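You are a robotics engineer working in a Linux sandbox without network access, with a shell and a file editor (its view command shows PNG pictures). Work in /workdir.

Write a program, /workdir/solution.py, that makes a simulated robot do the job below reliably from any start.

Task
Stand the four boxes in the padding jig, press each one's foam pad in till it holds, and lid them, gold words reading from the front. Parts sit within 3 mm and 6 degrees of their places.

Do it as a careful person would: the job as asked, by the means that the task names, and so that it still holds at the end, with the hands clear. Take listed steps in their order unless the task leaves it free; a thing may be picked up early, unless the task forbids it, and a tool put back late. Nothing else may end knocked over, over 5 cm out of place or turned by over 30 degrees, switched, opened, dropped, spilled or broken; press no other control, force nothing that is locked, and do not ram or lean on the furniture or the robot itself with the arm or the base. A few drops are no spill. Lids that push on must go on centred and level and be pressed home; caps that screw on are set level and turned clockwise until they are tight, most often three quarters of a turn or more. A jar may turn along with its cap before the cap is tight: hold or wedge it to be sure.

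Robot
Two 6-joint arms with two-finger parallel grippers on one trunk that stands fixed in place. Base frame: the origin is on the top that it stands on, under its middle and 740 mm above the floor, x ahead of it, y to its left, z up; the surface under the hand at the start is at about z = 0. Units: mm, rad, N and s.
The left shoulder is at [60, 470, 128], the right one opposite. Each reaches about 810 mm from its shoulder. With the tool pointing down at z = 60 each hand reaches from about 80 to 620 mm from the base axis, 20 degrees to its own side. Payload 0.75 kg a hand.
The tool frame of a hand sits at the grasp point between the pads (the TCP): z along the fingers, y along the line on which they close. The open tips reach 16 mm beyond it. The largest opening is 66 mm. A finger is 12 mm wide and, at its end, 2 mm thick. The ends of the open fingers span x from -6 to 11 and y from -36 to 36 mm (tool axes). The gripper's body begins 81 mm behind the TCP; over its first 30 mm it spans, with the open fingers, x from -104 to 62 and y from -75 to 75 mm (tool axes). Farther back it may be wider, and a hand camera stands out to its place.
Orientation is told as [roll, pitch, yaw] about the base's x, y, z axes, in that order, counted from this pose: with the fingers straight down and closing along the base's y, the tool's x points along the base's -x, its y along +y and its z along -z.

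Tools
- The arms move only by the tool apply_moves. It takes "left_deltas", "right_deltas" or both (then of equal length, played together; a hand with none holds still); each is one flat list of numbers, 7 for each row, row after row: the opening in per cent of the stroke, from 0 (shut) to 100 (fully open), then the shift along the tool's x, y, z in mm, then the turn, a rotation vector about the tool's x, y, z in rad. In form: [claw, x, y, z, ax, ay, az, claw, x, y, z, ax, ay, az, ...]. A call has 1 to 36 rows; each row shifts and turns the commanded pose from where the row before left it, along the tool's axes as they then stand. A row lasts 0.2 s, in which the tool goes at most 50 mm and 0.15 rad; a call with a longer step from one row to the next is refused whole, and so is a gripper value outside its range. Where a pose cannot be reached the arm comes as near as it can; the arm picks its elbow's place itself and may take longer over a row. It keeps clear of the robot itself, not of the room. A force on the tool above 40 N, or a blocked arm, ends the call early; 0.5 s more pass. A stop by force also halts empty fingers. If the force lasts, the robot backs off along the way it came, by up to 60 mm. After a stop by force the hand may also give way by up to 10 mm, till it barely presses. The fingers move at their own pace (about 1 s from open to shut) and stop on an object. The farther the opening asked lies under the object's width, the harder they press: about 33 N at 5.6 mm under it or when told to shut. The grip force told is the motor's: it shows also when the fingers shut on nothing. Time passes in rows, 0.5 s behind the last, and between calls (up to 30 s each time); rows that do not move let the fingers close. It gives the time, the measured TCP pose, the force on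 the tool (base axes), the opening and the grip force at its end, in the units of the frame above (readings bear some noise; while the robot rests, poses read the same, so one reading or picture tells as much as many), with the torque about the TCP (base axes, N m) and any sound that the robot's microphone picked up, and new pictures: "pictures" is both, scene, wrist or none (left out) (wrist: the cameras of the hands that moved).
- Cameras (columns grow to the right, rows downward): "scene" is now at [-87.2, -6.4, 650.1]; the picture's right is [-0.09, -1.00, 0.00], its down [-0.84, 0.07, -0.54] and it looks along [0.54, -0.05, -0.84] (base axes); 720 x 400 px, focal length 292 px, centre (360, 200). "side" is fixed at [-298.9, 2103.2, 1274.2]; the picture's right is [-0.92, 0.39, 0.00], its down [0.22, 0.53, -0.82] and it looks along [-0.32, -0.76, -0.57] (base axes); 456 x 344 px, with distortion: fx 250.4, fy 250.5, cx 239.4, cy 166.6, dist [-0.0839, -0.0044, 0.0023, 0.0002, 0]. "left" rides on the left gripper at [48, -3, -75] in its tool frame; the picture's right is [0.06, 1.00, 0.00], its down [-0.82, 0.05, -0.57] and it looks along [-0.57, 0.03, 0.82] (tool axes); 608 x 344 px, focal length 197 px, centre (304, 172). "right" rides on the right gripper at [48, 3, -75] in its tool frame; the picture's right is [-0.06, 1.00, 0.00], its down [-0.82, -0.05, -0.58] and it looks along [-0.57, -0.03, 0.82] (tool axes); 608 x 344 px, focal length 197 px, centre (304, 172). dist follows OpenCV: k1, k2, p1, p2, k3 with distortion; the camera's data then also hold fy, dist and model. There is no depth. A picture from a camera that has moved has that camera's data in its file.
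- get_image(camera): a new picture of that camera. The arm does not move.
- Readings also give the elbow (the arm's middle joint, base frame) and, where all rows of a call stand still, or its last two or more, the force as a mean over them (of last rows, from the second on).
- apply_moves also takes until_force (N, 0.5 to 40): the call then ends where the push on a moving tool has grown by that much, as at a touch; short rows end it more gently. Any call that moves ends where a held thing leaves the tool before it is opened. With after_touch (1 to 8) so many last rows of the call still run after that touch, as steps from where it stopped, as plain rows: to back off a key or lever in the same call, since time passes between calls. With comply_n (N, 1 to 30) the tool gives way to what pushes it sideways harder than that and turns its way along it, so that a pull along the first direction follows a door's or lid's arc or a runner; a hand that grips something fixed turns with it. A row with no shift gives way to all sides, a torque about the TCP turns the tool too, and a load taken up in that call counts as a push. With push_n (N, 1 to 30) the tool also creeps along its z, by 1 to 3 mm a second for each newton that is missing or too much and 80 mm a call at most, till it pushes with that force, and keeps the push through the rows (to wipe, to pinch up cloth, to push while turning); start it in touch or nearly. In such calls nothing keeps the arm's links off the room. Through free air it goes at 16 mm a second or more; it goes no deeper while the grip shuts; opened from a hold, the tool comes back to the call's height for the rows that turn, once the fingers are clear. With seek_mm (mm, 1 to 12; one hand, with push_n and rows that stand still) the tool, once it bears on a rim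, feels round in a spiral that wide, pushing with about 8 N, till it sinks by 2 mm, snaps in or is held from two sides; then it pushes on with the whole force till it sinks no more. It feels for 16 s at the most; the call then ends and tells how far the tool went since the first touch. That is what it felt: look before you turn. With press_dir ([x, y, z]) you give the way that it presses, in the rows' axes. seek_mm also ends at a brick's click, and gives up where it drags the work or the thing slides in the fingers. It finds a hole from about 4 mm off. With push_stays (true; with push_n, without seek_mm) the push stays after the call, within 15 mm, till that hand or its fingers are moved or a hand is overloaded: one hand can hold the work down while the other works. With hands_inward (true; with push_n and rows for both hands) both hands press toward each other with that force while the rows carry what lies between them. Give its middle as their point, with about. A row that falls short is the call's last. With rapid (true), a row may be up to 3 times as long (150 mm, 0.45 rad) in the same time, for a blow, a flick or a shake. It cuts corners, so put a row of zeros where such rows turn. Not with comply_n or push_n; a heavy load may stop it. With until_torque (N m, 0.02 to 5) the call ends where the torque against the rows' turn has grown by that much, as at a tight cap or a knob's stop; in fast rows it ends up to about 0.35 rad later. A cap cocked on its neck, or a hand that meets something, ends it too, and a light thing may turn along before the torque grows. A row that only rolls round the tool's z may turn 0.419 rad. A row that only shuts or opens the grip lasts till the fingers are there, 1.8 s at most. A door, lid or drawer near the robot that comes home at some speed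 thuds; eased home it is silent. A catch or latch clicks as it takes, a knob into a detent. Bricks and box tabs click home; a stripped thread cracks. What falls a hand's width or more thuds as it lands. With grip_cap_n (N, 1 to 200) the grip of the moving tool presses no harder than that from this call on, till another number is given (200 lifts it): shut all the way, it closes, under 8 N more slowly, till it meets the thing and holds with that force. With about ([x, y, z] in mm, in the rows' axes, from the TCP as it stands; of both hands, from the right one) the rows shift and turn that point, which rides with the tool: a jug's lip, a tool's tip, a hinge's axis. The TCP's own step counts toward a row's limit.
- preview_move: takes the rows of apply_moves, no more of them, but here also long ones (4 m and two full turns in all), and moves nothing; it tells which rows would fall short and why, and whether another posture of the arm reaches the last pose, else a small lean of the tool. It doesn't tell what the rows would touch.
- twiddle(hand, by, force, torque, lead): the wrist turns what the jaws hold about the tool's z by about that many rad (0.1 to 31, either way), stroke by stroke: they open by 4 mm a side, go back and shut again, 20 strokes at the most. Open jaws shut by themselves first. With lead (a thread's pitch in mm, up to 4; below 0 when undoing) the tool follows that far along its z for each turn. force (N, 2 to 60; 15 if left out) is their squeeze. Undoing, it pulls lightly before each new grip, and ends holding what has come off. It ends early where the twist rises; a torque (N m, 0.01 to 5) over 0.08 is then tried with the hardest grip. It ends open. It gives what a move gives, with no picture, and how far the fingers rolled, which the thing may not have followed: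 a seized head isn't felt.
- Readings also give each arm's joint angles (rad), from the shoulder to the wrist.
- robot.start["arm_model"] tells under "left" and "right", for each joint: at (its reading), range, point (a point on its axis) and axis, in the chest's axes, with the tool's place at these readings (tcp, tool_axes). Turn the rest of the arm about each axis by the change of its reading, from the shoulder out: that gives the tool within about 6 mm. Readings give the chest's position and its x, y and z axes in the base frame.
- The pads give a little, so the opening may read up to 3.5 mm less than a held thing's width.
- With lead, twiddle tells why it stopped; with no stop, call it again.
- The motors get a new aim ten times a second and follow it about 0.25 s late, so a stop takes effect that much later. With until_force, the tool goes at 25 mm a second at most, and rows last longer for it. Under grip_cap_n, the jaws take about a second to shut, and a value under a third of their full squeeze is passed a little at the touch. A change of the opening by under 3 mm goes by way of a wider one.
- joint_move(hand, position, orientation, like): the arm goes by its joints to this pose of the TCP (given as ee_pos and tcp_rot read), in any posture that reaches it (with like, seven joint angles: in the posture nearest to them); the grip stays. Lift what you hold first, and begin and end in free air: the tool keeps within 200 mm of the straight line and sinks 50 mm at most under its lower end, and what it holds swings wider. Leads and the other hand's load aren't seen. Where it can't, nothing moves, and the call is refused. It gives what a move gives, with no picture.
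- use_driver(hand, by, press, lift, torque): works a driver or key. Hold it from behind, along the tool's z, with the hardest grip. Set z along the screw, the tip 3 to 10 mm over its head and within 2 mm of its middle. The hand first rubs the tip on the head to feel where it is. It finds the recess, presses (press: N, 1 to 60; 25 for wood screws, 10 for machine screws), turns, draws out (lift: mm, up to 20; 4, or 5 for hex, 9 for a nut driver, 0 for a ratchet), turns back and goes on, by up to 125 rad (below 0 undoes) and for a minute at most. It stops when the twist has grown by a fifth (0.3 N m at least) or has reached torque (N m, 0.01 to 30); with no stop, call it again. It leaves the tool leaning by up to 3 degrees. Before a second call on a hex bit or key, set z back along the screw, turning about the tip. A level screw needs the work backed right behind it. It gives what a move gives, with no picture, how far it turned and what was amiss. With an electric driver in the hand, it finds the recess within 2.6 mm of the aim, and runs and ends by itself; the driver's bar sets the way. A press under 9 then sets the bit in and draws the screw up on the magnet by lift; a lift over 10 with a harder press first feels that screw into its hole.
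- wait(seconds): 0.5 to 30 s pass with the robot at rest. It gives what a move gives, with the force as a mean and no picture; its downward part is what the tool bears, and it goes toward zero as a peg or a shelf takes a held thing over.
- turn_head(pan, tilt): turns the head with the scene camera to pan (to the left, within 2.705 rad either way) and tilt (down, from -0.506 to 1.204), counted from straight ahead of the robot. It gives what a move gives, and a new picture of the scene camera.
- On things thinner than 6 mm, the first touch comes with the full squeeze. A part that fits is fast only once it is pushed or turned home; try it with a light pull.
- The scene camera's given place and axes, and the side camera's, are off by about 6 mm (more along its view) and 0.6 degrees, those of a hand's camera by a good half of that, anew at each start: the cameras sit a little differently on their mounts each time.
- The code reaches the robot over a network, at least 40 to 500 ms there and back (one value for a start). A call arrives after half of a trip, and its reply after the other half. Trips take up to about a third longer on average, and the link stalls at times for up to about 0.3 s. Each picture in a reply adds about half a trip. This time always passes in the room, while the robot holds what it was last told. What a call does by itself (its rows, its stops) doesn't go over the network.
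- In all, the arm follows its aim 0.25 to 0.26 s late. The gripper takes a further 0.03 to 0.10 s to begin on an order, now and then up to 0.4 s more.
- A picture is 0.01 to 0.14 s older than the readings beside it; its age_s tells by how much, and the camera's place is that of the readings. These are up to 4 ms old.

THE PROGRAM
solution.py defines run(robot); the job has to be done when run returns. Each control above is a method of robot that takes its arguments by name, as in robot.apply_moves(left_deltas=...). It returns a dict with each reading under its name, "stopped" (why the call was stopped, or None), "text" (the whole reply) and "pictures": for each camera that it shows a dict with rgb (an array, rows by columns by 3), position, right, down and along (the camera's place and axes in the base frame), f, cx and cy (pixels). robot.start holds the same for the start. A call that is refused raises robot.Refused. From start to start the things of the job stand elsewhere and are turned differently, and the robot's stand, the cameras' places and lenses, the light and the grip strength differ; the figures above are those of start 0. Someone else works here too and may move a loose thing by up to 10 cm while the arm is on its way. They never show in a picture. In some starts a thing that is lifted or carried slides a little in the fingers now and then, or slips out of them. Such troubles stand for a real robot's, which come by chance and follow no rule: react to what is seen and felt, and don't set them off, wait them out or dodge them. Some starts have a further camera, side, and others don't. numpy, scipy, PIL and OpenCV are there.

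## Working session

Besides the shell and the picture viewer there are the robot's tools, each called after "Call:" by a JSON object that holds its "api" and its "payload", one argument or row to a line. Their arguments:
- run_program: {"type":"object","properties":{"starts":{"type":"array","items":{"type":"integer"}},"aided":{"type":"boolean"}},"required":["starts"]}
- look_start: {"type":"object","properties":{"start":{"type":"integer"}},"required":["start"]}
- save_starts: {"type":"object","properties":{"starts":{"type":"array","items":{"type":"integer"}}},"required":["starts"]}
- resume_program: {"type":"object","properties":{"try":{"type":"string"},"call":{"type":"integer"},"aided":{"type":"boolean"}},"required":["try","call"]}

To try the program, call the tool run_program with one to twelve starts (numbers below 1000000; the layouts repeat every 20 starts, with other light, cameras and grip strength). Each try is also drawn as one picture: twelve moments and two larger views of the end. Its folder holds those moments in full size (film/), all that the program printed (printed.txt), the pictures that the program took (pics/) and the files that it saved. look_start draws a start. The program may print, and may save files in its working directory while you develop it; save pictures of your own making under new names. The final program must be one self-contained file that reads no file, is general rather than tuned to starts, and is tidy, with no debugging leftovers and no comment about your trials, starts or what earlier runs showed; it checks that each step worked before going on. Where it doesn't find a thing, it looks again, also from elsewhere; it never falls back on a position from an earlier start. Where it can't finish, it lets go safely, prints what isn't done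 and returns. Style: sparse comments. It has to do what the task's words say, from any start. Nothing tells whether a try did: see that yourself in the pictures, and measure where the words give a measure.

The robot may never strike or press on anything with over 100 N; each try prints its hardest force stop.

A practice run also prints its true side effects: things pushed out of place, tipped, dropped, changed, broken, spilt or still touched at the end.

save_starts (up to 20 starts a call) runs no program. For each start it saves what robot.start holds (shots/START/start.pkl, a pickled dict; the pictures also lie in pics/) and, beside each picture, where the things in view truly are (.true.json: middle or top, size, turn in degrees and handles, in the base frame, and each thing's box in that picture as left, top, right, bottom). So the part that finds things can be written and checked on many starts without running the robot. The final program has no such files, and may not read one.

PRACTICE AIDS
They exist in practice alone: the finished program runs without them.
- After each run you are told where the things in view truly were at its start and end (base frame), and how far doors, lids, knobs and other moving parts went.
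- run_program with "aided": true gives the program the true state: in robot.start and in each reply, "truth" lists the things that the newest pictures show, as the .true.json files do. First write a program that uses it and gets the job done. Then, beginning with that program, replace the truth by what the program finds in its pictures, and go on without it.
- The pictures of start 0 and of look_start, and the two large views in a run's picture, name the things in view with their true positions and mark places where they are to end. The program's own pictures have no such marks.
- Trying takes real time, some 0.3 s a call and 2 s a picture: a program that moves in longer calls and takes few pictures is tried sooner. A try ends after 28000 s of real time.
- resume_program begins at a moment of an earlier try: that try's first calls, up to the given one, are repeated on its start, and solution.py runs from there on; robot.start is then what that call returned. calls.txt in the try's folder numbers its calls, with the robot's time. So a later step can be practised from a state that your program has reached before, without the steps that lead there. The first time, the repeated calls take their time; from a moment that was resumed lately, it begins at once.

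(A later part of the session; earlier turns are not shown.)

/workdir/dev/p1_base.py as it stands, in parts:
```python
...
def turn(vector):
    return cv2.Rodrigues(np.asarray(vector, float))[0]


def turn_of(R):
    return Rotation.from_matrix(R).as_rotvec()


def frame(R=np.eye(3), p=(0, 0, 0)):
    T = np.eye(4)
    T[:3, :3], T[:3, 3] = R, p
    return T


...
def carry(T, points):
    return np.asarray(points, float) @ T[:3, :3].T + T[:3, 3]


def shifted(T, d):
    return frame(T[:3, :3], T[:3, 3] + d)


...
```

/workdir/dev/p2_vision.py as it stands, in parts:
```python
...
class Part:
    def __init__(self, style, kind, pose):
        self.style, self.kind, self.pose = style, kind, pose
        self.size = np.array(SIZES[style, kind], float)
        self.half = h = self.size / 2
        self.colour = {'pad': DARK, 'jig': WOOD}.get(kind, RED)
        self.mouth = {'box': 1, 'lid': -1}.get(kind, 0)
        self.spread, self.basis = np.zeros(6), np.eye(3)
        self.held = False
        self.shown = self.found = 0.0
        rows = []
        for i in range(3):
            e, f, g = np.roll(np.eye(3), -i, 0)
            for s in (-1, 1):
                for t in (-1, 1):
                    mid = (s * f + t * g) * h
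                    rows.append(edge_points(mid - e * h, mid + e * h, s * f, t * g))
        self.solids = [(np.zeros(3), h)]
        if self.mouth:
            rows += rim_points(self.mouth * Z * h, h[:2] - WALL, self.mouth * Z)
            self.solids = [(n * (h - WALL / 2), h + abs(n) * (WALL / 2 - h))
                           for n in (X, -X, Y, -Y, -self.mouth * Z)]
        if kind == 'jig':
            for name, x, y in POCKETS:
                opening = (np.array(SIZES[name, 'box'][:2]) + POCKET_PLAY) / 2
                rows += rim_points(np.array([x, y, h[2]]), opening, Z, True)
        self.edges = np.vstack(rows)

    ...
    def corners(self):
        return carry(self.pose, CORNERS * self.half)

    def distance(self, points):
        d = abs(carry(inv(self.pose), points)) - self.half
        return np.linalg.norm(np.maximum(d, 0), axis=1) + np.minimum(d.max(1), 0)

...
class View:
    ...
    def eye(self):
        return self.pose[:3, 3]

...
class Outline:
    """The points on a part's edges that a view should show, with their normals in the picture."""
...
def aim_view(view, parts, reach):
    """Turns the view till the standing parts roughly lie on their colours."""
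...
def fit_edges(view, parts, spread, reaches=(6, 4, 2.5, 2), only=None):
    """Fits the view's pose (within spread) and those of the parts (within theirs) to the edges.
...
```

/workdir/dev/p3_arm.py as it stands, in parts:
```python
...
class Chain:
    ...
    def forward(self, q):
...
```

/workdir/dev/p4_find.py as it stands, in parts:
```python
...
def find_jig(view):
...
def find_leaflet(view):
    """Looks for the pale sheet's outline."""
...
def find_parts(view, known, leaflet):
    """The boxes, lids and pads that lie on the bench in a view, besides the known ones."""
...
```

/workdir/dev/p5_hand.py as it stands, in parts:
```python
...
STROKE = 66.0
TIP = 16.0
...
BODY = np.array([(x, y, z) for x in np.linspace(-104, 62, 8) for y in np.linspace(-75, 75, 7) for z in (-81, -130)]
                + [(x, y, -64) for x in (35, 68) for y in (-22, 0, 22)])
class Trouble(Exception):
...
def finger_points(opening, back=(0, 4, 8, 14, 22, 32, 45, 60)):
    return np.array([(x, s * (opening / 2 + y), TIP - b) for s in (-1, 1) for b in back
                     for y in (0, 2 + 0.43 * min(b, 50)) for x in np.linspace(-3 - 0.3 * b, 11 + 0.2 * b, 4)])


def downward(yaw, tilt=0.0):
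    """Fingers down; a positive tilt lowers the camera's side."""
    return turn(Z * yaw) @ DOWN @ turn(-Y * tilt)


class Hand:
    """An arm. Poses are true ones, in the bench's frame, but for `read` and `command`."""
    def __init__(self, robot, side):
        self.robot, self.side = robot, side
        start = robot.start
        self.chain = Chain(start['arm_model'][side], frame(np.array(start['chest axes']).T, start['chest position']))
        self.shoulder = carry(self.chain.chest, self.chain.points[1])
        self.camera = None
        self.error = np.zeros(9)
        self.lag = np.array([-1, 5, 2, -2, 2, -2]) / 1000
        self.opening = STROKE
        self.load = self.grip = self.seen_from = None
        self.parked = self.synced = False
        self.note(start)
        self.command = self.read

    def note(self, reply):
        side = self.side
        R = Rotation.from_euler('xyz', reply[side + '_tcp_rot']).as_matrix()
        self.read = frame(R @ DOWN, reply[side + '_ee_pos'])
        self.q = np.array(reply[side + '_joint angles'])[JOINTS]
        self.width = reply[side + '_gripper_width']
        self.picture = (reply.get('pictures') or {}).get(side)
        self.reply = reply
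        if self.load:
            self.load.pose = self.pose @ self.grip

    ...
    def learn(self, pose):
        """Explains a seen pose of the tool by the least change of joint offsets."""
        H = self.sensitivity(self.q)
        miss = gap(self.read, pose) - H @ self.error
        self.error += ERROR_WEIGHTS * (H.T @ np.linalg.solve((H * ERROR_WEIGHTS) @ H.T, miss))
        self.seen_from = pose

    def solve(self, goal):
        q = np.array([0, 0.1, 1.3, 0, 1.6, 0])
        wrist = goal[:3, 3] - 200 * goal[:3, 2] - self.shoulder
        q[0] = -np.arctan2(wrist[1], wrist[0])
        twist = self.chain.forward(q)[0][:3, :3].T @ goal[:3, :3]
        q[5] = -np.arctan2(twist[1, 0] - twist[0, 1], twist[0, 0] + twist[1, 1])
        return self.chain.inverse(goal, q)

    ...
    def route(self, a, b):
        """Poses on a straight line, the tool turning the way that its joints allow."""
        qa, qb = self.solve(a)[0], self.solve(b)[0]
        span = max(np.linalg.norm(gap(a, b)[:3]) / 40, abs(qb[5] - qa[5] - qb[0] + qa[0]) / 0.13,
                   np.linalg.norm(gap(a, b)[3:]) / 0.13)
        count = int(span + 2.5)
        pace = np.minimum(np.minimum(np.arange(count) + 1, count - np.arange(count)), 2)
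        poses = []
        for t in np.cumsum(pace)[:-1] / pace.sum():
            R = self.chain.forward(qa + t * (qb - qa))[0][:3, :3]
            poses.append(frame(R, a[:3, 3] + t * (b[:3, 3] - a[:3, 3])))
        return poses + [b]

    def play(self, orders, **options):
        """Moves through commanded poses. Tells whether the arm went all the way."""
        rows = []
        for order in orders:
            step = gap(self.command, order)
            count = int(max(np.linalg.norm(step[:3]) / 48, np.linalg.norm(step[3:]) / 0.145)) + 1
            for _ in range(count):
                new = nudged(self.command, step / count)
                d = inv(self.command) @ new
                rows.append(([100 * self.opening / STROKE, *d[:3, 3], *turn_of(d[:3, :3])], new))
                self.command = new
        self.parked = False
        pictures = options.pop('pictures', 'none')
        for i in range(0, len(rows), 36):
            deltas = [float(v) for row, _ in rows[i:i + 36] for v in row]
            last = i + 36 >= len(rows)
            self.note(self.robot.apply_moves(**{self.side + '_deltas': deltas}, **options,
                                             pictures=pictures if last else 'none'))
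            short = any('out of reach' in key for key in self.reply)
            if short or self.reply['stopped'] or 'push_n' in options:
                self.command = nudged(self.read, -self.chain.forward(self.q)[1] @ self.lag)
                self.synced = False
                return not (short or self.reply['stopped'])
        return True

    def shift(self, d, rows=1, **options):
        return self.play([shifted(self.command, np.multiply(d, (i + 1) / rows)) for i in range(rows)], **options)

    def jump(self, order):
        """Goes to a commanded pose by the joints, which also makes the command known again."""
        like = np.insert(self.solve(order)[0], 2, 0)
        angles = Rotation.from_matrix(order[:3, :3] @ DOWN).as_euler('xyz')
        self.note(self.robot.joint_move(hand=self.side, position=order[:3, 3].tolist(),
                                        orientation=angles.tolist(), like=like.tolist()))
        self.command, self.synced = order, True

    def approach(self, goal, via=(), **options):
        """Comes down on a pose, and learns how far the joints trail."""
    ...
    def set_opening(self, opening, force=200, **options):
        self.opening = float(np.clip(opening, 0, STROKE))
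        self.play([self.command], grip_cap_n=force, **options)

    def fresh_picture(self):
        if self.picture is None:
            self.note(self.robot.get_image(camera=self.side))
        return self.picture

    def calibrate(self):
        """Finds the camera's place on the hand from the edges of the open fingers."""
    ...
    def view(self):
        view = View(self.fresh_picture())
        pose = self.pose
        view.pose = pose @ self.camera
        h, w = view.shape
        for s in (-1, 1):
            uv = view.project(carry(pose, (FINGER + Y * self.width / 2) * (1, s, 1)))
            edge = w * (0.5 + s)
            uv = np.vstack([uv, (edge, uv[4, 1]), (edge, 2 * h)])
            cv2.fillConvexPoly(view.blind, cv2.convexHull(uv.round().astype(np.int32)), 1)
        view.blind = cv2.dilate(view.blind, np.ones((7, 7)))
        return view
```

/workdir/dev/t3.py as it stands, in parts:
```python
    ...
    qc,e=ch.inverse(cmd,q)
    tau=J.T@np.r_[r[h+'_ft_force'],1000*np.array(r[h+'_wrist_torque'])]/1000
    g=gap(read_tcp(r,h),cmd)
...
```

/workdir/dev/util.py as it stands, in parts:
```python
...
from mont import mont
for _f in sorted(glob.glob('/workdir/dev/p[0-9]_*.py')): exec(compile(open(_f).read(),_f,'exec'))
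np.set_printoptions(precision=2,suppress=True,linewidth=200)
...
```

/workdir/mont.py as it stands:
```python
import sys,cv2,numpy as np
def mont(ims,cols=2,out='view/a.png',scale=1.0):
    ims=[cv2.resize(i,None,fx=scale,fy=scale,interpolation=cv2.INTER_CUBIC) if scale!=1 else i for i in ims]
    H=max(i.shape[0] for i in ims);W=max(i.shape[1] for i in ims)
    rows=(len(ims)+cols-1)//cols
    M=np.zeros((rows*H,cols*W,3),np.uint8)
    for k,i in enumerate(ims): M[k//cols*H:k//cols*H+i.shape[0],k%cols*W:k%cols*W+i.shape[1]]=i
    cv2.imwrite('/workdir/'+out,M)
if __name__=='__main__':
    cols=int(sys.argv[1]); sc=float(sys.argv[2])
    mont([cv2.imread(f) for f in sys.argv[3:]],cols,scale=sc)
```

View /workdir/view/a.png

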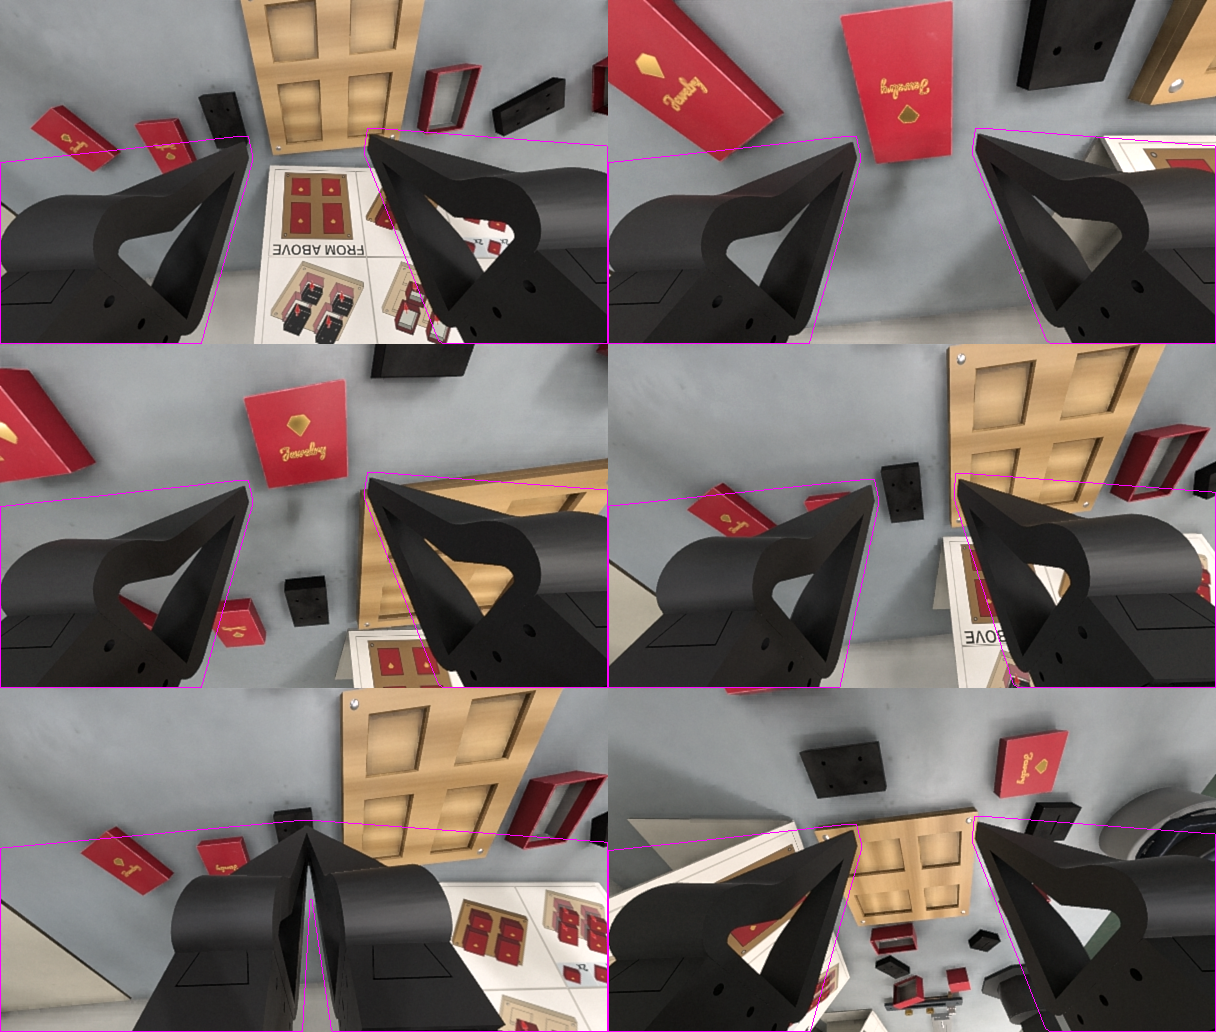

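```bash
cd /workdir/dev; python3 - <<'EOF'
s=open('p5_hand.py').read()
s=s.replace("""        q[0] = -np.arctan2(wrist[1], wrist[0])
        twist = self.chain.forward(q)[0][:3, :3].T @ goal[:3, :3]
        q[5] = -np.arctan2(twist[1, 0] - twist[0, 1], twist[0, 0] + twist[1, 1])
""","""        q[0] = np.arctan2(wrist[1], wrist[0]) * self.chain.axes[0, 2]
        T, J, _ = self.chain.forward(q)
        twist = T[:3, :3].T @ goal[:3, :3]
        q[5] = np.arctan2(twist[1, 0] - twist[0, 1], twist[0, 0] + twist[1, 1]) * (J[3:, 5] @ T[:3, 2])
""")
s=s.replace("""        span = max(np.linalg.norm(gap(a, b)[:3]) / 40, abs(qb[5] - qa[5] - qb[0] + qa[0]) / 0.13,
                   np.linalg.norm(gap(a, b)[3:]) / 0.13)
""","""        middle = self.chain.forward((qa + qb) / 2)[0]
        span = max(np.linalg.norm(gap(a, b)[:3]) / 40, 2 * np.linalg.norm(gap(a, middle)[3:]) / 0.13)
""")
s=s.replace("""            edge = w * (0.5 + s)
            uv = np.vstack([uv, (edge, uv[4, 1]), (edge, 2 * h)])
            cv2.fillConvexPoly(view.blind, cv2.convexHull(uv.round().astype(np.int32)), 1)
""","""            base = np.vstack([uv[[4, -1]], (w * (0.5 + s), uv[4, 1]), (w * (0.5 + s), 2 * h)])
            for outline in (uv, base):
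                cv2.fillConvexPoly(view.blind, cv2.convexHull(outline.round().astype(np.int32)), 1)
""")
open('p5_hand.py','w').write(s)
s=open('p2_vision.py').read()
s=s.replace("""        self.shown = self.found = 0.0
""","""        self.shown = self.found = 0.0
        self.slack = 3.0
""")
open('p2_vision.py','w').write(s)
EOF
cat > p6_bench.py <<'EOF'
# ---------------------------------------------------------------- the bench

HEAD_POSES = [(0, 1.05), (0.3, 1.15), (-0.3, 1.15), (0, 0.9)]
PARK = np.array([230, 450, 260])
ON_BENCH = np.array([1, 1, 0, 0, 0, 0.017])


class Lost(Trouble):
    """Things aren't where they were thought to be."""


class Bench:
    """What is known of the things, and the moves that keep clear of them."""

    def __init__(self, robot):
        self.robot = robot
        self.hands = [Hand(robot, side) for side in ('left', 'right')]
        self.jig = self.leaflet = None
        self.loose, self.placed = [], []

    @property
    def things(self):
        return ([self.jig] if self.jig else []) + self.loose + self.placed

    def clearance(self, points, but=()):
        gaps = [part.distance(points).min() for part in self.things if part not in but and not part.held]
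        return min(gaps + [self.headroom(points)])

    def headroom(self, points):
        """The least distance to what stands tall: the leaflet and the robot's mast."""
        room = np.linalg.norm(points[:, :2], axis=1).min() - 35
        return min(room, self.leaflet.distance(points).min()) if self.leaflet else room

    def cruising_height(self, hand, R):
        hanging = hand.load.corners() if hand.load else np.zeros((0, 3))
        points = np.vstack([finger_points(hand.opening), BODY, carry(inv(hand.pose), hanging)])
        tops = [part.corners()[:, 2].max() for part in self.things if not part.held]
        return max(tops + [34]) + 28 - (points @ R[2]).min()

    def travel(self, hand, goal, **options):
        """Takes the hand to a pose: up, across and down."""
        for other in self.hands:
            if other is not hand and not other.parked and self.jig:
                self.park(other)
        start, via = hand.pose, []
        if np.linalg.norm(gap(start, goal) * (1, 1, 0, 60, 60, 60)) > 15:
            a, b = (shifted(T, Z * max(0, self.cruising_height(hand, T[:3, :3]) - T[2, 3])) for T in (start, goal))
            ways = [[a, b]]
            for p in [(x, y) for y in (0, 100) for x in (280, 220)]:
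                middle = (p[0], (a[1, 3] + b[1, 3]) / 2 + p[1] * np.sign(hand.shoulder[1]), max(a[2, 3], b[2, 3]))
                ways.append([a, frame(a[:3, :3], middle), frame(b[:3, :3], middle), b])
            rooms = [min(self.headroom(carry(T, BODY)) for u, v in zip(way, way[1:]) for T in hand.route(u, v))
                     for way in ways]
            via = ways[np.argmax(np.array(rooms) > min(15, max(rooms) - 3))]
            via = via[:-1] if b[2, 3] - goal[2, 3] < 12 else via
        hand.approach(goal, via, **options)

    def park(self, hand, **options):
        goal = frame(DOWN, PARK * (1, np.sign(hand.shoulder[1]), 1))
        start = hand.pose
        up = shifted(start, Z * max(0, self.cruising_height(hand, start[:3, :3]) - start[2, 3]))
        hand.approach(goal, [up], **options)
        hand.parked = True

    def wanted(self):
        done = [(part.style, part.kind) for part in self.placed]
        return {key: 2 - done.count(key) for key in SIZES if key[0]}

    def survey(self):
        """Finds the loose parts with the head's camera, from more than one angle if need be."""
        for hand in self.hands:
            if not hand.parked:
                self.park(hand)
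        best = -np.inf
        for pan, tilt in HEAD_POSES:
            view = View(self.robot.turn_head(pan=pan, tilt=tilt)['pictures']['scene'])
            self.jig = self.jig or find_jig(view)
            self.leaflet = self.leaflet or find_leaflet(view)
            if self.jig is None:
                continue
            parts = find_parts(view, [self.jig] + self.placed, self.leaflet)
            keys = [(part.style, part.kind) for part in parts]
            wrong = sum(abs(keys.count(key) - count) for key, count in self.wanted().items())
            if -wrong > best:
                best, self.loose = -wrong, parts
            if wrong == 0 and self.leaflet:
                break
        if self.jig is None:
            raise Trouble('the jig was not found')

    def look(self, hand):
        """Fits the hand's pose, its load and the things near it to the hand's picture."""
        view = hand.view()
        pose = hand.pose
        moved = 400 if hand.seen_from is None else np.linalg.norm(gap(hand.seen_from, pose) * (1, 1, 1, 99, 99, 99))
        parts = [part for part in self.things if np.linalg.norm(part.p - pose[:3, 3]) < 260 or part is self.jig]
        before = [part.pose for part in parts]
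        for part in self.things:
            part.shown = part.found = 0.0
            part.basis = pose[:3, :3] if part.held else np.eye(3)
            part.spread = part.slack * (np.array([1, 0.3, 1, 0.01, 0.04, 0.006]) if part.held else ON_BENCH)
        self.jig.spread = np.zeros(6)
        if moved > 60:
            aim_view(view, parts, 28)
        spread = np.clip(moved / 40, 1, 8) * np.array([1, 1, 1, 0.006, 0.006, 0.006])
        rough = moved > 60 or any(part.held and part.slack > 1.5 for part in parts)
        fit_edges(view, parts, spread, (10, 6, 4, 2.5, 2) if rough else (5, 3, 2, 2))
        sure = sum(part.shown * part.found for part in parts if not part.held and part.found > 0.5) > 25
        if hand.load:
            if hand.load.found > 0.5:
                hand.grip, hand.load.slack = hand.camera @ inv(view.pose) @ hand.load.pose, 1.0
        if sure:
            hand.learn(view.pose @ inv(hand.camera))
        for part, old in zip(parts, before):
            if part.held:
                part.pose = hand.pose @ hand.grip
            elif not sure or part.found < 0.6 or part.shown < 25:
                part.pose = old
            elif part.shown > 50:
                part.slack = 0.4
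        return view if sure else None


EOF
cat > p7_job.py <<'EOF'
# ---------------------------------------------------------------- the job

GRIP_DEPTH = {('ring', 'box'): 17, ('earring', 'box'): 13, ('ring', 'pad'): 7, ('earring', 'pad'): 7,
              ('ring', 'lid'): 13, ('earring', 'lid'): 10}
SQUEEZE = {'box': 14, 'lid': 14, 'pad': 6}


class Job(Bench):
    def begin(self):
        for hand in self.hands:
            hand.set_opening(STROKE)
        for hand in self.hands:
            calibrated = hand.calibrate()
            self.park(hand, pictures='wrist')
            if not (calibrated or hand.calibrate()):
                raise Trouble(f'the {hand.side} fingers were not seen')
        self.survey()

    def seat(self, pocket):
        style, x, y = pocket
        height = self.jig.half[2] - POCKET_DEPTH + SIZES[style, 'box'][2] / 2
        return self.jig.pose @ frame(p=(x, y, height))

    def pick(self, hand, part, grasp, opening=STROKE):
        """Takes the part; grasp is the tool's pose in the part's frame."""
        hand.opening = opening
        top = part.corners()[:, 2].max()
        rise = top - carry(part.pose @ grasp, finger_points(opening))[:, 2].min()
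        self.travel(hand, shifted(part.pose @ grasp, Z * (rise + 45)), pictures='wrist')
        self.look(hand)
        if part.found < 0.6:
            raise Lost(f'the {part} is not where it was')
        for _ in range(4):
            hand.approach(shifted(part.pose @ grasp, Z * (rise + 9)), pictures='wrist')
            self.look(hand)
            if part.found < 0.6:
                raise Lost(f'the {part} is not where it was')
            miss = gap(hand.pose, part.pose @ grasp)
            if np.linalg.norm(miss[:2]) < 1.5 and np.linalg.norm(miss[3:]) < 1.5 * DEG:
                break
        if not hand.shift(Z * miss[2], 5, until_force=14):
            raise Lost('the fingers met something')
        hand.set_opening(0, SQUEEZE[part.kind])
        hand.play([hand.command] * 2)
        grip = inv(hand.pose) @ part.pose
        square = inv(grasp)[:3, :3]
        grip = frame(turn(Y * turn_of(grip[:3, :3] @ square.T)[1]) @ square, grip[:3, 3] * (1, 0, 1))
        hand.load, hand.grip, part.held, part.slack = part, grip, True, 2.0
        hand.shift(Z * 45, 3, pictures='wrist')
        self.look(hand)

    def line_up(self, hand, goal, tolerance=0.5, tries=6):
        """Brings the load to a pose, by sight."""
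        self.travel(hand, shifted(goal(), 14 * Z) @ inv(hand.grip), pictures='wrist')
        self.look(hand)
        for _ in range(tries):
            hand.approach(goal() @ inv(hand.grip), pictures='wrist')
            self.look(hand)
            miss = gap(hand.load.pose, goal())
            if np.linalg.norm(miss[:2]) < tolerance and np.linalg.norm(miss[3:]) < 0.6 * DEG:
                break
        return miss

    def release(self, hand, opening):
        part = hand.load
        hand.load, part.held, part.slack = None, False, 2.0
        hand.set_opening(opening)


EOF
cat > build.py <<'EOF'
import glob,sys
src=''.join(open(f).read() for f in sorted(glob.glob('/workdir/dev/p[0-9]_*.py'))).rstrip()+'\n'
open('/workdir/dev/sol.py','w').write(src)
if len(sys.argv)>1: open('/workdir/solution.py','w').write(src)
EOF
cat > harness.py <<'EOF'
import sys,pickle,os,traceback,time
sys.path.insert(0,'/workdir/dev')
import sol
from sol import *
np.set_printoptions(precision=2,suppress=True,linewidth=200)
class Spy:
    def __init__(s,robot): s.r=robot; s.start=robot.start; s.Refused=robot.Refused; s.n=0; s.truth=None
    def __getattr__(s,name):
        if name.startswith('__'): raise AttributeError(name)
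        f=getattr(s.r,name)
        def g(**k):
            r=f(**k); s.n+=1
            if r.get('truth'): s.truth=r['truth']
            extra={a:b for a,b in r.items() if a not in KNOWN and not a.startswith(('left_','right_')) and 'joints allow' not in a}
            o={a:b for a,b in k.items() if not a.endswith('deltas') and a not in('pictures','like','position','orientation')}
            h='left' if 'left_deltas' in k or k.get('hand')=='left' else 'right'
            if name=='apply_moves' and (o or extra or r['stopped']):
                print(f'  #{s.n}',h,o,'pos',r[h+'_ee_pos'],'F',r[h+'_ft_force'],'w',r[h+'_gripper_width'],r[h+'_grip_force'],'STOP '+str(r['stopped']) if r['stopped'] else '',extra or '')
            elif extra and name!='preview_move': print(f'  #{s.n}',name,extra)
            return r
        return g
KNOWN={'stopped','text','t','chest position','chest axes','head pan, tilt','truth','pictures'}
def draw(view,parts,s=1.5):
    im=cv2.resize(np.clip(view.rgb[...,::-1],0,255).astype('u1'),None,fx=s,fy=s,interpolation=cv2.INTER_CUBIC)
    for p in parts:
        o=Outline(view,p,parts)
        for uv,c in zip(o.uv,o.crease):
            cv2.circle(im,tuple(((uv*s-.5)*16).astype(int)),10,(255,255,0) if p.held else (0,255,0),-1,cv2.LINE_AA,4)
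    return im
LAST={}
_fit=sol.fit_edges
def fit(view,parts,*a,**k):
    _fit(view,parts,*a,**k); LAST['view'],LAST['parts']=view,parts
sol.fit_edges=fit
_look=sol.Bench.look
def look(self,hand,*a,**k):
    n=self.robot.n; p0=hand.pose
    if hand.picture is None: hand.fresh_picture(); n=self.robot.n
    if os.environ.get('KEEP','1')=='1': save(self,f'look{n:03d}',True)
    v=_look(self,hand,*a,**k); g=gap(p0,hand.pose)
    txt=' '.join(f'{p.style[:1]}{p.kind}{"*" if p.held else ""}:{p.found:.2f}/{p.shown:.0f}' for p in self.things if p.shown>8)
    print(f'  look#{n} {hand.side[0]} {"" if v else "UNSURE"} at {hand.pose[:3,3]} d {g[:3]} {g[3:]/DEG} | {txt}'+(f' | grip {hand.grip[:3,3]} {turn_of(square(hand.grip))/DEG}' if hand.load else ''))
    im=draw(LAST['view'],LAST['parts']); cv2.putText(im,str(n),(5,500),0,.8,(0,255,255),2); cv2.imwrite(f'look{n:03d}.jpg',im)
    return v
def square(T):
    R=T[:3,:3]; return R@np.round(R).T if abs(abs(np.linalg.det(np.round(R)))-1)<.1 else R
sol.Bench.look=look
def save(job,name,pic=False):
    r=job.robot; keep=[(h.reply,h.picture) for h in job.hands]
    job.robot=None; job.n=r.n
    for h in job.hands:
        h.robot=None; h.reply={}
        if not pic: h.picture=None
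    pickle.dump(job,open(name+'.pkl','wb'))
    job.robot=r
    for h,(a,b) in zip(job.hands,keep): h.robot=r; h.reply,h.picture=a,b
    if not pic: print('saved',name,'at call',r.n)
def load(path,spy):
    job=pickle.load(open(path,'rb')); job.robot=spy
    if spy: spy.n=job.n
    for h in job.hands: h.robot=spy
    return job
def truth(job,name):
    return [(t['centre'],t['yaw'],t['tilt']) for t in job.robot.truth or [] if t['name']==name]
def grasp_of(part,yaw,depth=None):
    depth=depth or GRIP_DEPTH[part.style,part.kind]
    axes=[s*a for a,w in zip(part.R.T,part.size) for s in(1,-1) if abs(a[2])<.5 and w<57]
    c=max(axes,key=lambda a:a@turn(Z*yaw)@Y)
    T=frame(downward(np.arctan2(c[1],c[0])-np.pi/2),(*part.p[:2],part.corners()[:,2].max()-depth+TIP))
    return inv(part.pose)@T
def upright_goal(part,goal,hand,yaw=0):
    n=4 if part.style=='ring' else 2
    return max((goal@frame(turn(Z*k*2*np.pi/n)) for k in range(n)),key=lambda G:(G@inv(hand.grip))[:3,1]@turn(Z*yaw)@Y)
EOF
python3 build.py; cat > ../solution.py <<'EOF'
import sys; sys.path.insert(0,'/workdir/dev')
from harness import *
def run(robot):
    spy=Spy(robot); job=Job(spy); job.begin()
    for p in job.things: print(p,p.p,p.R[2])
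    save(job,'s0')
    h=job.hands[0]
    print(robot.preview_move(left_deltas=[100,200,-400,200,0,0,0])); spy.n+=1
    for style,pocket in(('ring',POCKETS[2]),('earring',POCKETS[0])):
        box=[p for p in job.loose if str(p)==style+' box' and p.R[2,2]>.9][0]
        job.pick(h,box,grasp_of(box,0))
        G=upright_goal(box,job.seat(pocket),h)
        print('miss',job.line_up(h,lambda:shifted(G,Z*13),.8))
        save(job,'s1'+style)
        for i in range(6):
            h.shift(-Z*3,1,pictures='wrist'); job.look(h); print('down',gap(G,box.pose)[:3],h.reply['left_ft_force'])
        job.release(h,62); box.pose=G; job.loose.remove(box); job.placed.append(box)
        h.shift(Z*45,3,pictures='wrist'); job.look(h); print('box',gap(G,box.pose),truth(job,style+' box'))
        save(job,'s2'+style)
EOF
```

```text
(no output)
```

Call:
{"api": "run_program", "payload": {
  "starts": [0],
  "aided": true
}}

```text
start 0: the program crashed; ended at 2 s after 3 calls; force stops 0; side effects: none; picture: runs/008_start0/film.png
truly, at the start (base frame, mm): ring box middle [138.0, 111.0, 17.0], turned -109.0 degrees; ring box lid middle [176.0, -97.0, 10.0], turned 91.0 degrees; ring box middle [235.0, 388.0, 17.0], turned -81.0 degrees; ring box lid middle [148.0, -273.0, 10.0], turned 0.0 degrees; earring box middle [362.0, 189.0, 14.0], turned -86.0 degrees; earring box lid middle [393.0, -210.0, 8.0], turned -91.0 degrees; earring box middle [365.0, 413.0, 25.0], turned 113.0 degrees; earring box lid middle [368.0, -337.0, 8.0], turned 115.0 degrees; ring pad middle [185.0, 234.0, 9.0], turned -121.0 degrees; ring pad middle [130.0, -26.0, 9.0], turned -97.0 degrees; earring pad middle [387.0, 314.0, 8.0], turned 30.0 degrees; earring pad middle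 [361.0, -114.0, 8.0], turned -91.0 degrees; leaflet middle [567.0, 129.0, 133.0], turned -98.0 degrees; clamp frame middle [334.0, 538.0, 16.0], turned 0.0 degrees; frame rest middle [334.0, 538.0, 6.0], turned -90.0 degrees
truly, at the end (base frame, mm): ring box middle [138.0, 111.0, 17.0], turned -109.0 degrees; ring box lid middle [176.0, -97.0, 10.0], turned 91.0 degrees; ring box middle [235.0, 388.0, 17.0], turned -81.0 degrees; ring box lid middle [148.0, -273.0, 10.0], turned 0.0 degrees; earring box middle [362.0, 189.0, 14.0], turned -86.0 degrees; earring box lid middle [393.0, -210.0, 8.0], turned -91.0 degrees; earring box middle [365.0, 413.0, 25.0], turned 113.0 degrees; earring box lid middle [368.0, -337.0, 8.0], turned 115.0 degrees; ring pad middle [185.0, 234.0, 9.0], turned -121.0 degrees; ring pad middle [130.0, -26.0, 9.0], turned -97.0 degrees; earring pad middle [387.0, 314.0, 8.0], turned 30.0 degrees; earring pad middle [361.0, -114.0, 8.0], turned -91.0 degrees; leaflet middle [567.0, 129.0, 133.0], turned -98.0 degrees; clamp frame middle [334.0, 538.0, 16.0], turned 0.0 degrees; frame rest middle [334.0, 538.0, 6.0], turned -90.0 degrees
  #1 left {'grip_cap_n': 200} pos [302.7, 182.8, 274.9] F [-1.0, 1.0, -1.0] w 66.0 0.0  
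  #2 right {'grip_cap_n': 200} pos [351.5, -34.9, 212.4] F [0.0, 1.8, 0.5] w 66.0 0.0  
  #3 get_image {'taken': ''}
Traceback (most recent call last):
  File "solution.py", line 4, in run
    spy=Spy(robot); job=Job(spy); job.begin()
                                  ~~~~~~~~~^^
  File "/workdir/dev/sol.py", line 966, in begin
    calibrated = hand.calibrate()
  File "/workdir/dev/sol.py", line 804, in calibrate
    view = View(self.fresh_picture())
                ~~~~~~~~~~~~~~~~~~^^
  File "/workdir/dev/sol.py", line 799, in fresh_picture
    self.note(self.robot.get_image(camera=self.side))
    ~~~~~~~~~^^^^^^^^^^^^^^^^^^^^^^^^^^^^^^^^^^^^^^^^
  File "/workdir/dev/sol.py", line 686, in note
    R = Rotation.from_euler('xyz', reply[side + '_tcp_rot']).as_matrix()
                                   ~~~~~^^^^^^^^^^^^^^^^^^^
KeyError: 'left_tcp_rot'
```

Call:
{"api": "run_program", "payload": {
  "starts": [0],
  "aided": true
}}

```text
start 0: the program ran to its end; ended at 91 s after 44 calls; force stops 0; side effects: none; picture: runs/009_start0/film.png
truly, at the start (base frame, mm): ring box middle [138.0, 111.0, 17.0], turned -109.0 degrees; ring box lid middle [176.0, -97.0, 10.0], turned 91.0 degrees; ring box middle [235.0, 388.0, 17.0], turned -81.0 degrees; ring box lid middle [148.0, -273.0, 10.0], turned 0.0 degrees; earring box middle [362.0, 189.0, 14.0], turned -86.0 degrees; earring box lid middle [393.0, -210.0, 8.0], turned -91.0 degrees; earring box middle [365.0, 413.0, 25.0], turned 113.0 degrees; earring box lid middle [368.0, -337.0, 8.0], turned 115.0 degrees; ring pad middle [185.0, 234.0, 9.0], turned -121.0 degrees; ring pad middle [130.0, -26.0, 9.0], turned -97.0 degrees; earring pad middle [387.0, 314.0, 8.0], turned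 30.0 degrees; earring pad middle [361.0, -114.0, 8.0], turned -91.0 degrees; leaflet middle [567.0, 129.0, 133.0], turned -98.0 degrees; clamp frame middle [334.0, 538.0, 16.0], turned 0.0 degrees; frame rest middle [334.0, 538.0, 6.0], turned -90.0 degrees
truly, at the end (base frame, mm): ring box middle [269.0, 85.0, 26.0], turned -90.0 degrees; ring box lid middle [176.0, -97.0, 10.0], turned 91.0 degrees; ring box middle [235.0, 388.0, 17.0], turned -81.0 degrees; ring box lid middle [148.0, -273.0, 10.0], turned 0.0 degrees; earring box middle [361.0, 85.0, 23.0], turned -90.0 degrees; earring box lid middle [393.0, -210.0, 8.0], turned -91.0 degrees; earring box middle [365.0, 413.0, 25.0], turned 113.0 degrees; earring box lid middle [368.0, -337.0, 8.0], turned 115.0 degrees; ring pad middle [185.0, 234.0, 9.0], turned -121.0 degrees; ring pad middle [130.0, -26.0, 9.0], turned -97.0 degrees; earring pad middle [387.0, 314.0, 8.0], turned 30.0 degrees; earring pad middle [361.0, -114.0, 8.0], turned -91.0 degrees; leaflet middle [567.0, 129.0, 133.0], turned -98.0 degrees; long divider middle [249.0, -633.0, 19.0], turned 0.0 degrees; short divider middle [249.0, -665.0, 19.0], turned 0.0 degrees; divider holder middle [249.0, -665.0, 8.0], turned -90.0 degrees
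37  0.35]
  look#33 l  at [345.96  79.44  65.98] d [-1.52 -0.91  0.4 ] [-0.14 -0.91  0.26] | jig:1.00/75 ebox*:0.85/135 epad:0.98/60 epad:1.00/32 | grip [-1.96 -0.16 16.83] [ 0.78 -0.66  0.47]
  look#34 l  at [347.33  81.11  51.47] d [-0.12 -0.36  0.04] [ 0.03 -0.04 -0.05] | jig:1.00/68 ebox*:0.90/135 epad:1.00/26 epad:1.00/24 | grip [-2.04 -0.04 17.44] [ 0.87 -0.17  0.32]
  look#35 l  at [348.38  80.76  52.11] d [-0.27 -0.16  0.15] [ 0.03 -0.02  0.04] | jig:1.00/67 ebox*:0.90/136 epad:1.00/26 epad:1.00/24 | grip [-2.06  0.05 17.67] [1.   0.1  0.16]
  look#36 l  at [347.78  81.64  53.51] d [ 0.19  0.27 -0.09] [-0.04 -0.05  0.01] | jig:1.00/67 ebox*:0.92/136 epad:1.00/26 epad:1.00/26 | grip [-2.08  0.06 17.74] [1.11 0.08 0.13]
miss [-0.21 -0.49 -0.78 -0.    0.    0.  ]
saved s1earring at call 36
  look#37 l  at [347.84  81.55  50.65] d [-0.14 -0.28 -0.15] [ 0.05 -0.   -0.02] | jig:1.00/66 ebox*:0.90/136 epad:0.96/24 epad:1.00/24 | grip [-2.07  0.06 17.7 ] [1.23 0.06 0.11]
down [ 0.27  0.37 10.96] [0.6, -0.7, 1.3]
  look#38 l  at [347.14  82.27  46.73] d [0.19 0.12 0.07] [ 0.04 -0.1   0.01] | jig:1.00/62 ebox*:0.89/136 epad:0.95/19 epad:1.00/22 | grip [-2.06  0.05 17.67] [1.32 0.03 0.13]
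down [-0.46  1.12  7.07] [1.0, -0.7, 1.3]
  look#39 l  at [347.35  81.88  44.14] d [-0.19 -0.08  0.12] [ 0.02 -0.01 -0.02] | jig:1.00/61 ebox*:0.89/135 epad:1.00/16 epad:1.00/21 | grip [-2.05  0.02 17.58] [1.37 0.   0.14]
down [-0.21  0.67  4.57] [0.5, -0.5, 0.6]
  look#40 l  at [347.11  81.27  41.23] d [-0.04  0.2  -0.41] [-0.    0.06  0.04] | jig:1.00/58 ebox*:0.80/136 epad:1.00/14 epad:1.00/18 | grip [-2.09 -0.02 17.58] [ 1.43 -0.04  0.17]
down [-0.43  0.02  1.66] [0.4, -0.3, 1.3]
  look#41 l  at [347.36  80.88  39.17] d [ 0.15 -0.28  0.35] [-0.05 -0.07 -0.02] | jig:1.00/55 ebox*:0.79/134 epad:1.00/12 epad:1.00/17 | grip [-2.12 -0.09 17.16] [ 1.41 -0.41  0.22]
down [-0.14 -0.46  0.03] [0.4, 0.0, 1.8]
  look#42 l  at [347.34  80.77  38.41] d [-0.21  0.19  0.14] [ 0.02  0.05 -0.05] | jig:1.00/56 ebox*:0.83/135 epad:1.00/12 epad:1.00/16 | grip [-2.06 -0.05 16.96] [ 1.51 -0.75  0.23]
down [-0.19 -0.57 -0.54] [0.6, 1.0, 11.3]
  #43 left {'grip_cap_n': 200} pos [357.0, 84.6, 33.5] F [-0.5, 0.1, 1.1] w 62.3 0.2  
  look#44 l  at [344.25  83.74  61.  ] d [ 0.22  0.29 -0.43] [0.02 0.06 0.09] | jig:1.00/89 epad:1.00/24 epad:1.00/33 ebox:0.94/130
box [-0.39 -0.52  0.    0.    0.    0.  ] [([361.0, 85.0, 23.0], -90.0, 0), ([365.0, 413.0, 25.0], 113.0, 90)]
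saved s2earring at call 44
```

```bash
cd /workdir; grep -v "^$" runs/009_start0/printed.txt | cut -c1-260 | head -60 | grep -v "^ring\|^earring"; python3 mont.py 2 0.7 runs/009_start0/look0{08,09,13,16,24,36}.jpg 2>&1 | tail -1; ls runs/009_start0/*.jpg | tr '\n' ' ' | sed 's|runs/009_start0/||g'
```

```text
  #1 left {'grip_cap_n': 200} pos [302.7, 182.8, 274.9] F [-1.0, 1.0, -1.0] w 66.0 0.0  
  #2 right {'grip_cap_n': 200} pos [351.5, -34.9, 212.4] F [0.0, 1.8, 0.5] w 66.0 0.0  
jig [309.83  36.91   8.  ] [0. 0. 1.]
saved s0 at call 9
{'stopped': None, 'text': "left hand would fall short: row 1 (row 1: the arm would meet the robot's body; short by 26.0 mm and 0.0 rad; no clear posture reaches the last pose from here)", 'left hand would fall short': "row 1 (row 1: the arm would meet the robo
  look#11 l  at [119.54 106.4   99.2 ] d [-9.66 -1.5   4.6 ] [ 0.76  0.57 -3.76] | jig:0.99/151 rbox:0.93/115 rpad:1.00/11 rpad:1.00/82
  look#12 l  at [126.04 107.63  58.72] d [-0.76  0.12 -0.31] [-0.09  0.14 -0.18] | jig:0.99/151 rbox:0.88/134 ebox:0.40/34 rpad:1.00/32 rpad:1.00/64
  #13 left {'until_force': 14} pos [135.5, 110.0, 28.0] F [0.2, -0.6, 1.5] w 66.0 0.0  
  #14 left {'grip_cap_n': 14} pos [135.1, 111.1, 27.1] F [0.1, 0.3, 3.7] w 48.5 12.1  
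  look#16 l  at [123.27 115.05  65.32] d [0.05 0.06 0.2 ] [ 0.01 -0.05 -0.  ] | jig:0.97/100 rbox*:0.87/110 rpad:1.00/35 rpad:1.00/61 | grip [-2.65  0.08 14.86] [ 0.57 -0.83 -0.39]
  look#17 l  at [255.81  83.71  63.28] d [ 0.75  0.71 -2.2 ] [ 0.17 -0.26 -0.01] | jig:1.00/217 rbox*:0.85/110 rpad:0.38/26 | grip [-2.62  0.11 14.85] [ 0.63 -0.59 -0.43]
  look#18 l  at [255.42  81.99  52.29] d [ 0.    0.02 -0.19] [-0.07 -0.07 -0.03] | jig:1.00/220 rbox*:0.87/110 rpad:0.20/20 | grip [-2.55  0.08 14.55] [ 0.58 -0.67 -0.42]
miss [ 0.07  0.16  0.29 -0.    0.    0.  ]
saved s1ring at call 18
  look#19 l  at [255.1   82.4   49.56] d [-0.23  0.02 -0.12] [-0.04 -0.05 -0.03] | jig:1.00/214 rbox*:0.87/110 rpad:0.11/18 | grip [-2.5   0.03 14.41] [ 0.58 -0.67 -0.42]
down [-0.43  0.19 10.13] [-0.3, -0.7, 0.3]
  look#20 l  at [255.02  82.28  46.69] d [ 0.01 -0.01  0.13] [-0.02 -0.02  0.02] | jig:1.00/211 rbox*:0.88/110 rpad:0.06/17 | grip [-2.5   0.02 14.4 ] [ 0.6  -0.69 -0.43]
down [-0.51  0.05  7.27] [0.9, -0.5, 1.4]
  look#21 l  at [254.98  82.12  43.57] d [-0.04  0.05 -0.11] [-0.05 -0.02 -0.  ] | jig:1.00/206 rbox*:0.78/110 rpad:0.00/10 | grip [-2.6   0.05 14.64] [ 0.5  -0.72 -0.42]
down [-0.43 -0.09  3.92] [0.1, -1.0, 1.4]
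  look#22 l  at [254.92  81.91  40.42] d [-0.06 -0.01 -0.05] [-0.   -0.01  0.01] | jig:0.99/204 rbox*:0.84/111 | grip [-2.18  0.09 14.41] [ 0.54  0.03 -0.43]
down [-0.91 -0.26  1.  ] [0.4, 0.8, 0.9]
  look#23 l  at [255.15  81.47  38.97] d [ 0.03 -0.03  0.16] [ 0.03  0.05 -0.04] | jig:0.99/202 rbox*:0.83/110 | grip [-2.28  0.11 14.54] [ 0.54 -0.11 -0.41]
down [-0.56 -0.72 -0.58] [-0.4, 1.0, 5.5]
  look#24 l  at [255.2   81.27  38.53] d [-0.06 -0.1   0.06] [-0.02 -0.04  0.01] | jig:0.99/202 rbox*:0.81/110 | grip [-2.22  0.15 14.28] [ 0.5  -0.44 -0.38]
down [-0.57 -0.9  -0.76] [-1.1, 2.3, 14.0]
  #25 left {'grip_cap_n': 200} pos [264.5, 84.4, 32.1] F [0.4, 0.0, 0.2] w 62.6 0.1  
  look#26 l  at [250.74  86.91  63.38] d [ 0.28  0.34 -0.18] [ 0.17 -0.02  0.05] | jig:0.98/233 ebox:0.61/48 rpad:0.54/37 rbox:0.89/99
box [-1.11 -0.59  0.    0.    0.   -0.  ] [([269.0, 85.0, 26.0], -90.0, 0), ([235.0, 388.0, 17.0], -81.0, 180)]
saved s2ring at call 26
  look#27 l  at [351.55 184.72  87.99] d [ 2.49  1.41 -0.9 ] [-0.52  1.35  0.07] | jig:0.63/61 ebox:0.97/40 ebox:0.75/144 epad:1.00/36
  look#28 l  at [350.78 185.68  53.03] d [-1.2  -1.06  0.72] [ 0.34 -0.21 -0.27] | jig:0.74/31 ebox:0.96/24 ebox:0.94/158 epad:1.00/38
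  #29 left {'until_force': 14} pos [360.0, 186.9, 29.8] F [0.5, 0.0, 0.7] w 65.5 0.1  
  #30 left {'grip_cap_n': 14} pos [359.7, 187.3, 28.2] F [1.3, -1.2, 6.7] w 48.3 12.3  
  look#32 l  at [347.32 188.01  61.16] d [ 0.42  0.08 -0.44] [ 0.14 -0.17  0.03] | jig:0.74/34 ebox:1.00/33 ebox*:0.93/135 epad:1.00/38 | grip [-2.08 -0.06 17.1 ] [ 0.67 -0.37  0.35]
  look#33 l  at [345.96  79.44  65.98] d [-1.52 -0.91  0.4 ] [-0.14 -0.91  0.26] | jig:1.00/75 ebox*:0.85/135 epad:0.98/60 epad:1.00/32 | grip [-1.96 -0.16 16.83] [ 0.78 -0.66  0.47]
  look#34 l  at [347.33  81.11  51.47] d [-0.12 -0.36  0.04] [ 0.03 -0.04 -0.05] | jig:1.00/68 ebox*:0.90/135 epad:1.00/26 epad:1.00/24 | grip [-2.04 -0.04 17.44] [ 0.87 -0.17  0.32]
  look#35 l  at [348.38  80.76  52.11] d [-0.27 -0.16  0.15] [ 0.03 -0.02  0.04] | jig:1.00/67 ebox*:0.90/136 epad:1.00/26 epad:1.00/24 | grip [-2.06  0.05 17.67] [1.   0.1  0.16]
  look#36 l  at [347.78  81.64  53.51] d [ 0.19  0.27 -0.09] [-0.04 -0.05  0.01] | jig:1.00/67 ebox*:0.92/136 epad:1.00/26 epad:1.00/26 | grip [-2.08  0.06 17.74] [1.11 0.08 0.13]
miss [-0.21 -0.49 -0.78 -0.    0.    0.  ]
saved s1earring at call 36
  look#37 l  at [347.84  81.55  50.65] d [-0.14 -0.28 -0.15] [ 0.05 -0.   -0.02] | jig:1.00/66 ebox*:0.90/136 epad:0.96/24 epad:1.00/24 | grip [-2.07  0.06 17.7 ] [1.23 0.06 0.11]
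down [ 0.27  0.37 10.96] [0.6, -0.7, 1.3]
  look#38 l  at [347.14  82.27  46.73] d [0.19 0.12 0.07] [ 0.04 -0.1   0.01] | jig:1.00/62 ebox*:0.89/136 epad:0.95/19 epad:1.00/22 | grip [-2.06  0.05 17.67] [1.32 0.03 0.13]
down [-0.46  1.12  7.07] [1.0, -0.7, 1.3]
  look#39 l  at [347.35  81.88  44.14] d [-0.19 -0.08  0.12] [ 0.02 -0.01 -0.02] | jig:1.00/61 ebox*:0.89/135 epad:1.00/16 epad:1.00/21 | grip [-2.05  0.02 17.58] [1.37 0.   0.14]
down [-0.21  0.67  4.57] [0.5, -0.5, 0.6]
  look#40 l  at [347.11  81.27  41.23] d [-0.04  0.2  -0.41] [-0.    0.06  0.04] | jig:1.00/58 ebox*:0.80/136 epad:1.00/14 epad:1.00/18 | grip [-2.09 -0.02 17.58] [ 1.43 -0.04  0.17]

look011.jpg look012.jpg look016.jpg look017.jpg look018.jpg look019.jpg look020.jpg look021.jpg look022.jpg look023.jpg look024.jpg look026.jpg look027.jpg look028.jpg look032.jpg look033.jpg look034.jpg look035.jpg look036.jpg look037.jpg look038.jpg look039.jpg look040.jpg look041.jpg look042.jpg look044.jpg 
```

View /workdir/view/a.png

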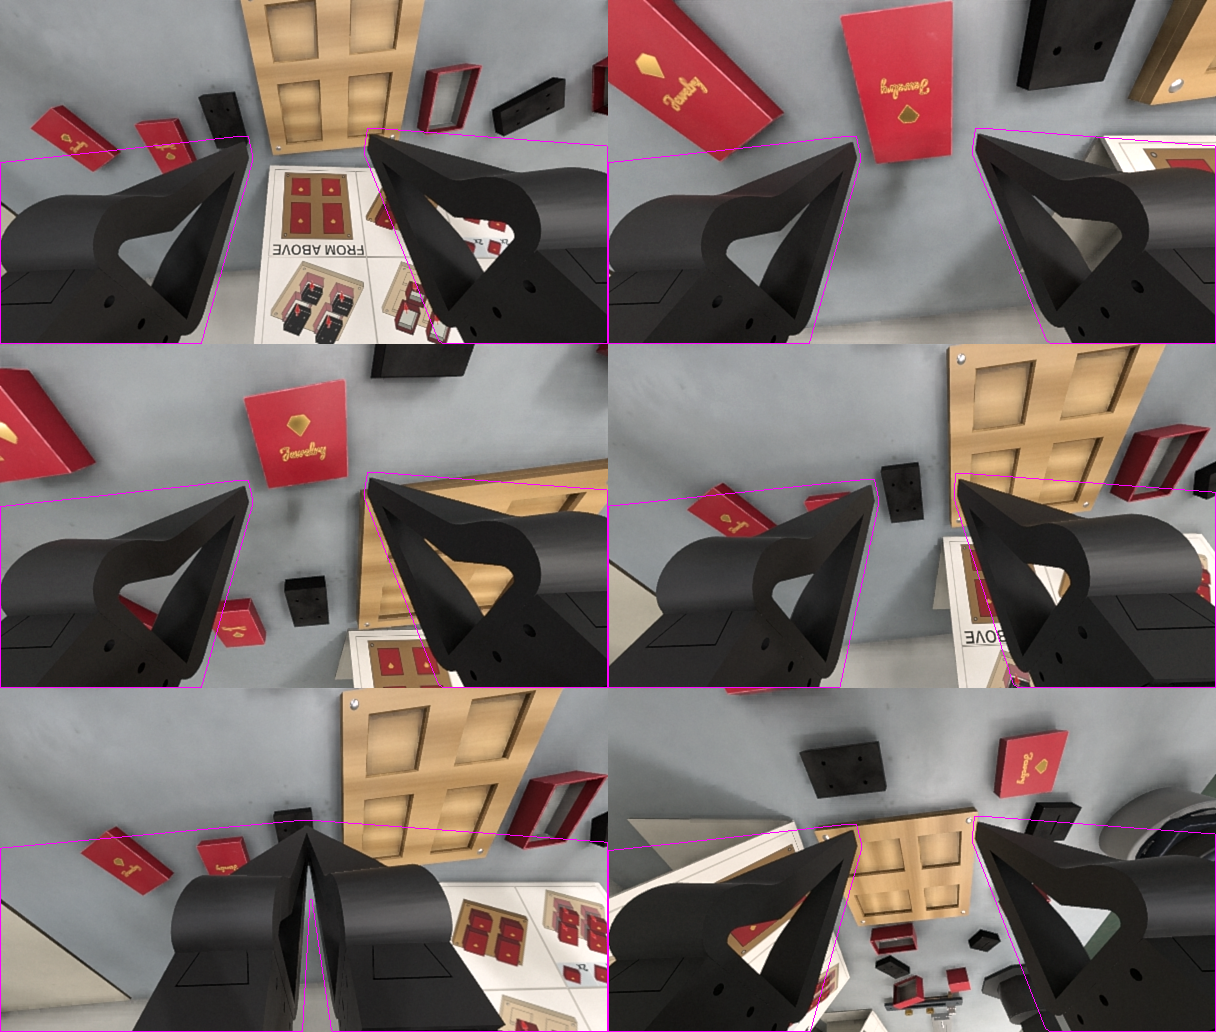

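```bash
cd /workdir; cat > lk.sh <<'EOF'
#!/bin/bash
# usage: lk.sh run cols scale n...
r=$(ls -d /workdir/runs/$1* | head -1); c=$2; s=$3; shift 3; f=""
for n in "$@"; do f="$f $r/look$(printf %03d $n).jpg"; done
cd /workdir; rm -f view/a.png; python3 mont.py $c $s $f
EOF
chmod +x lk.sh; ./lk.sh 009 2 0.7 12 18 26 27 36 44
```

```text
(no output)
```

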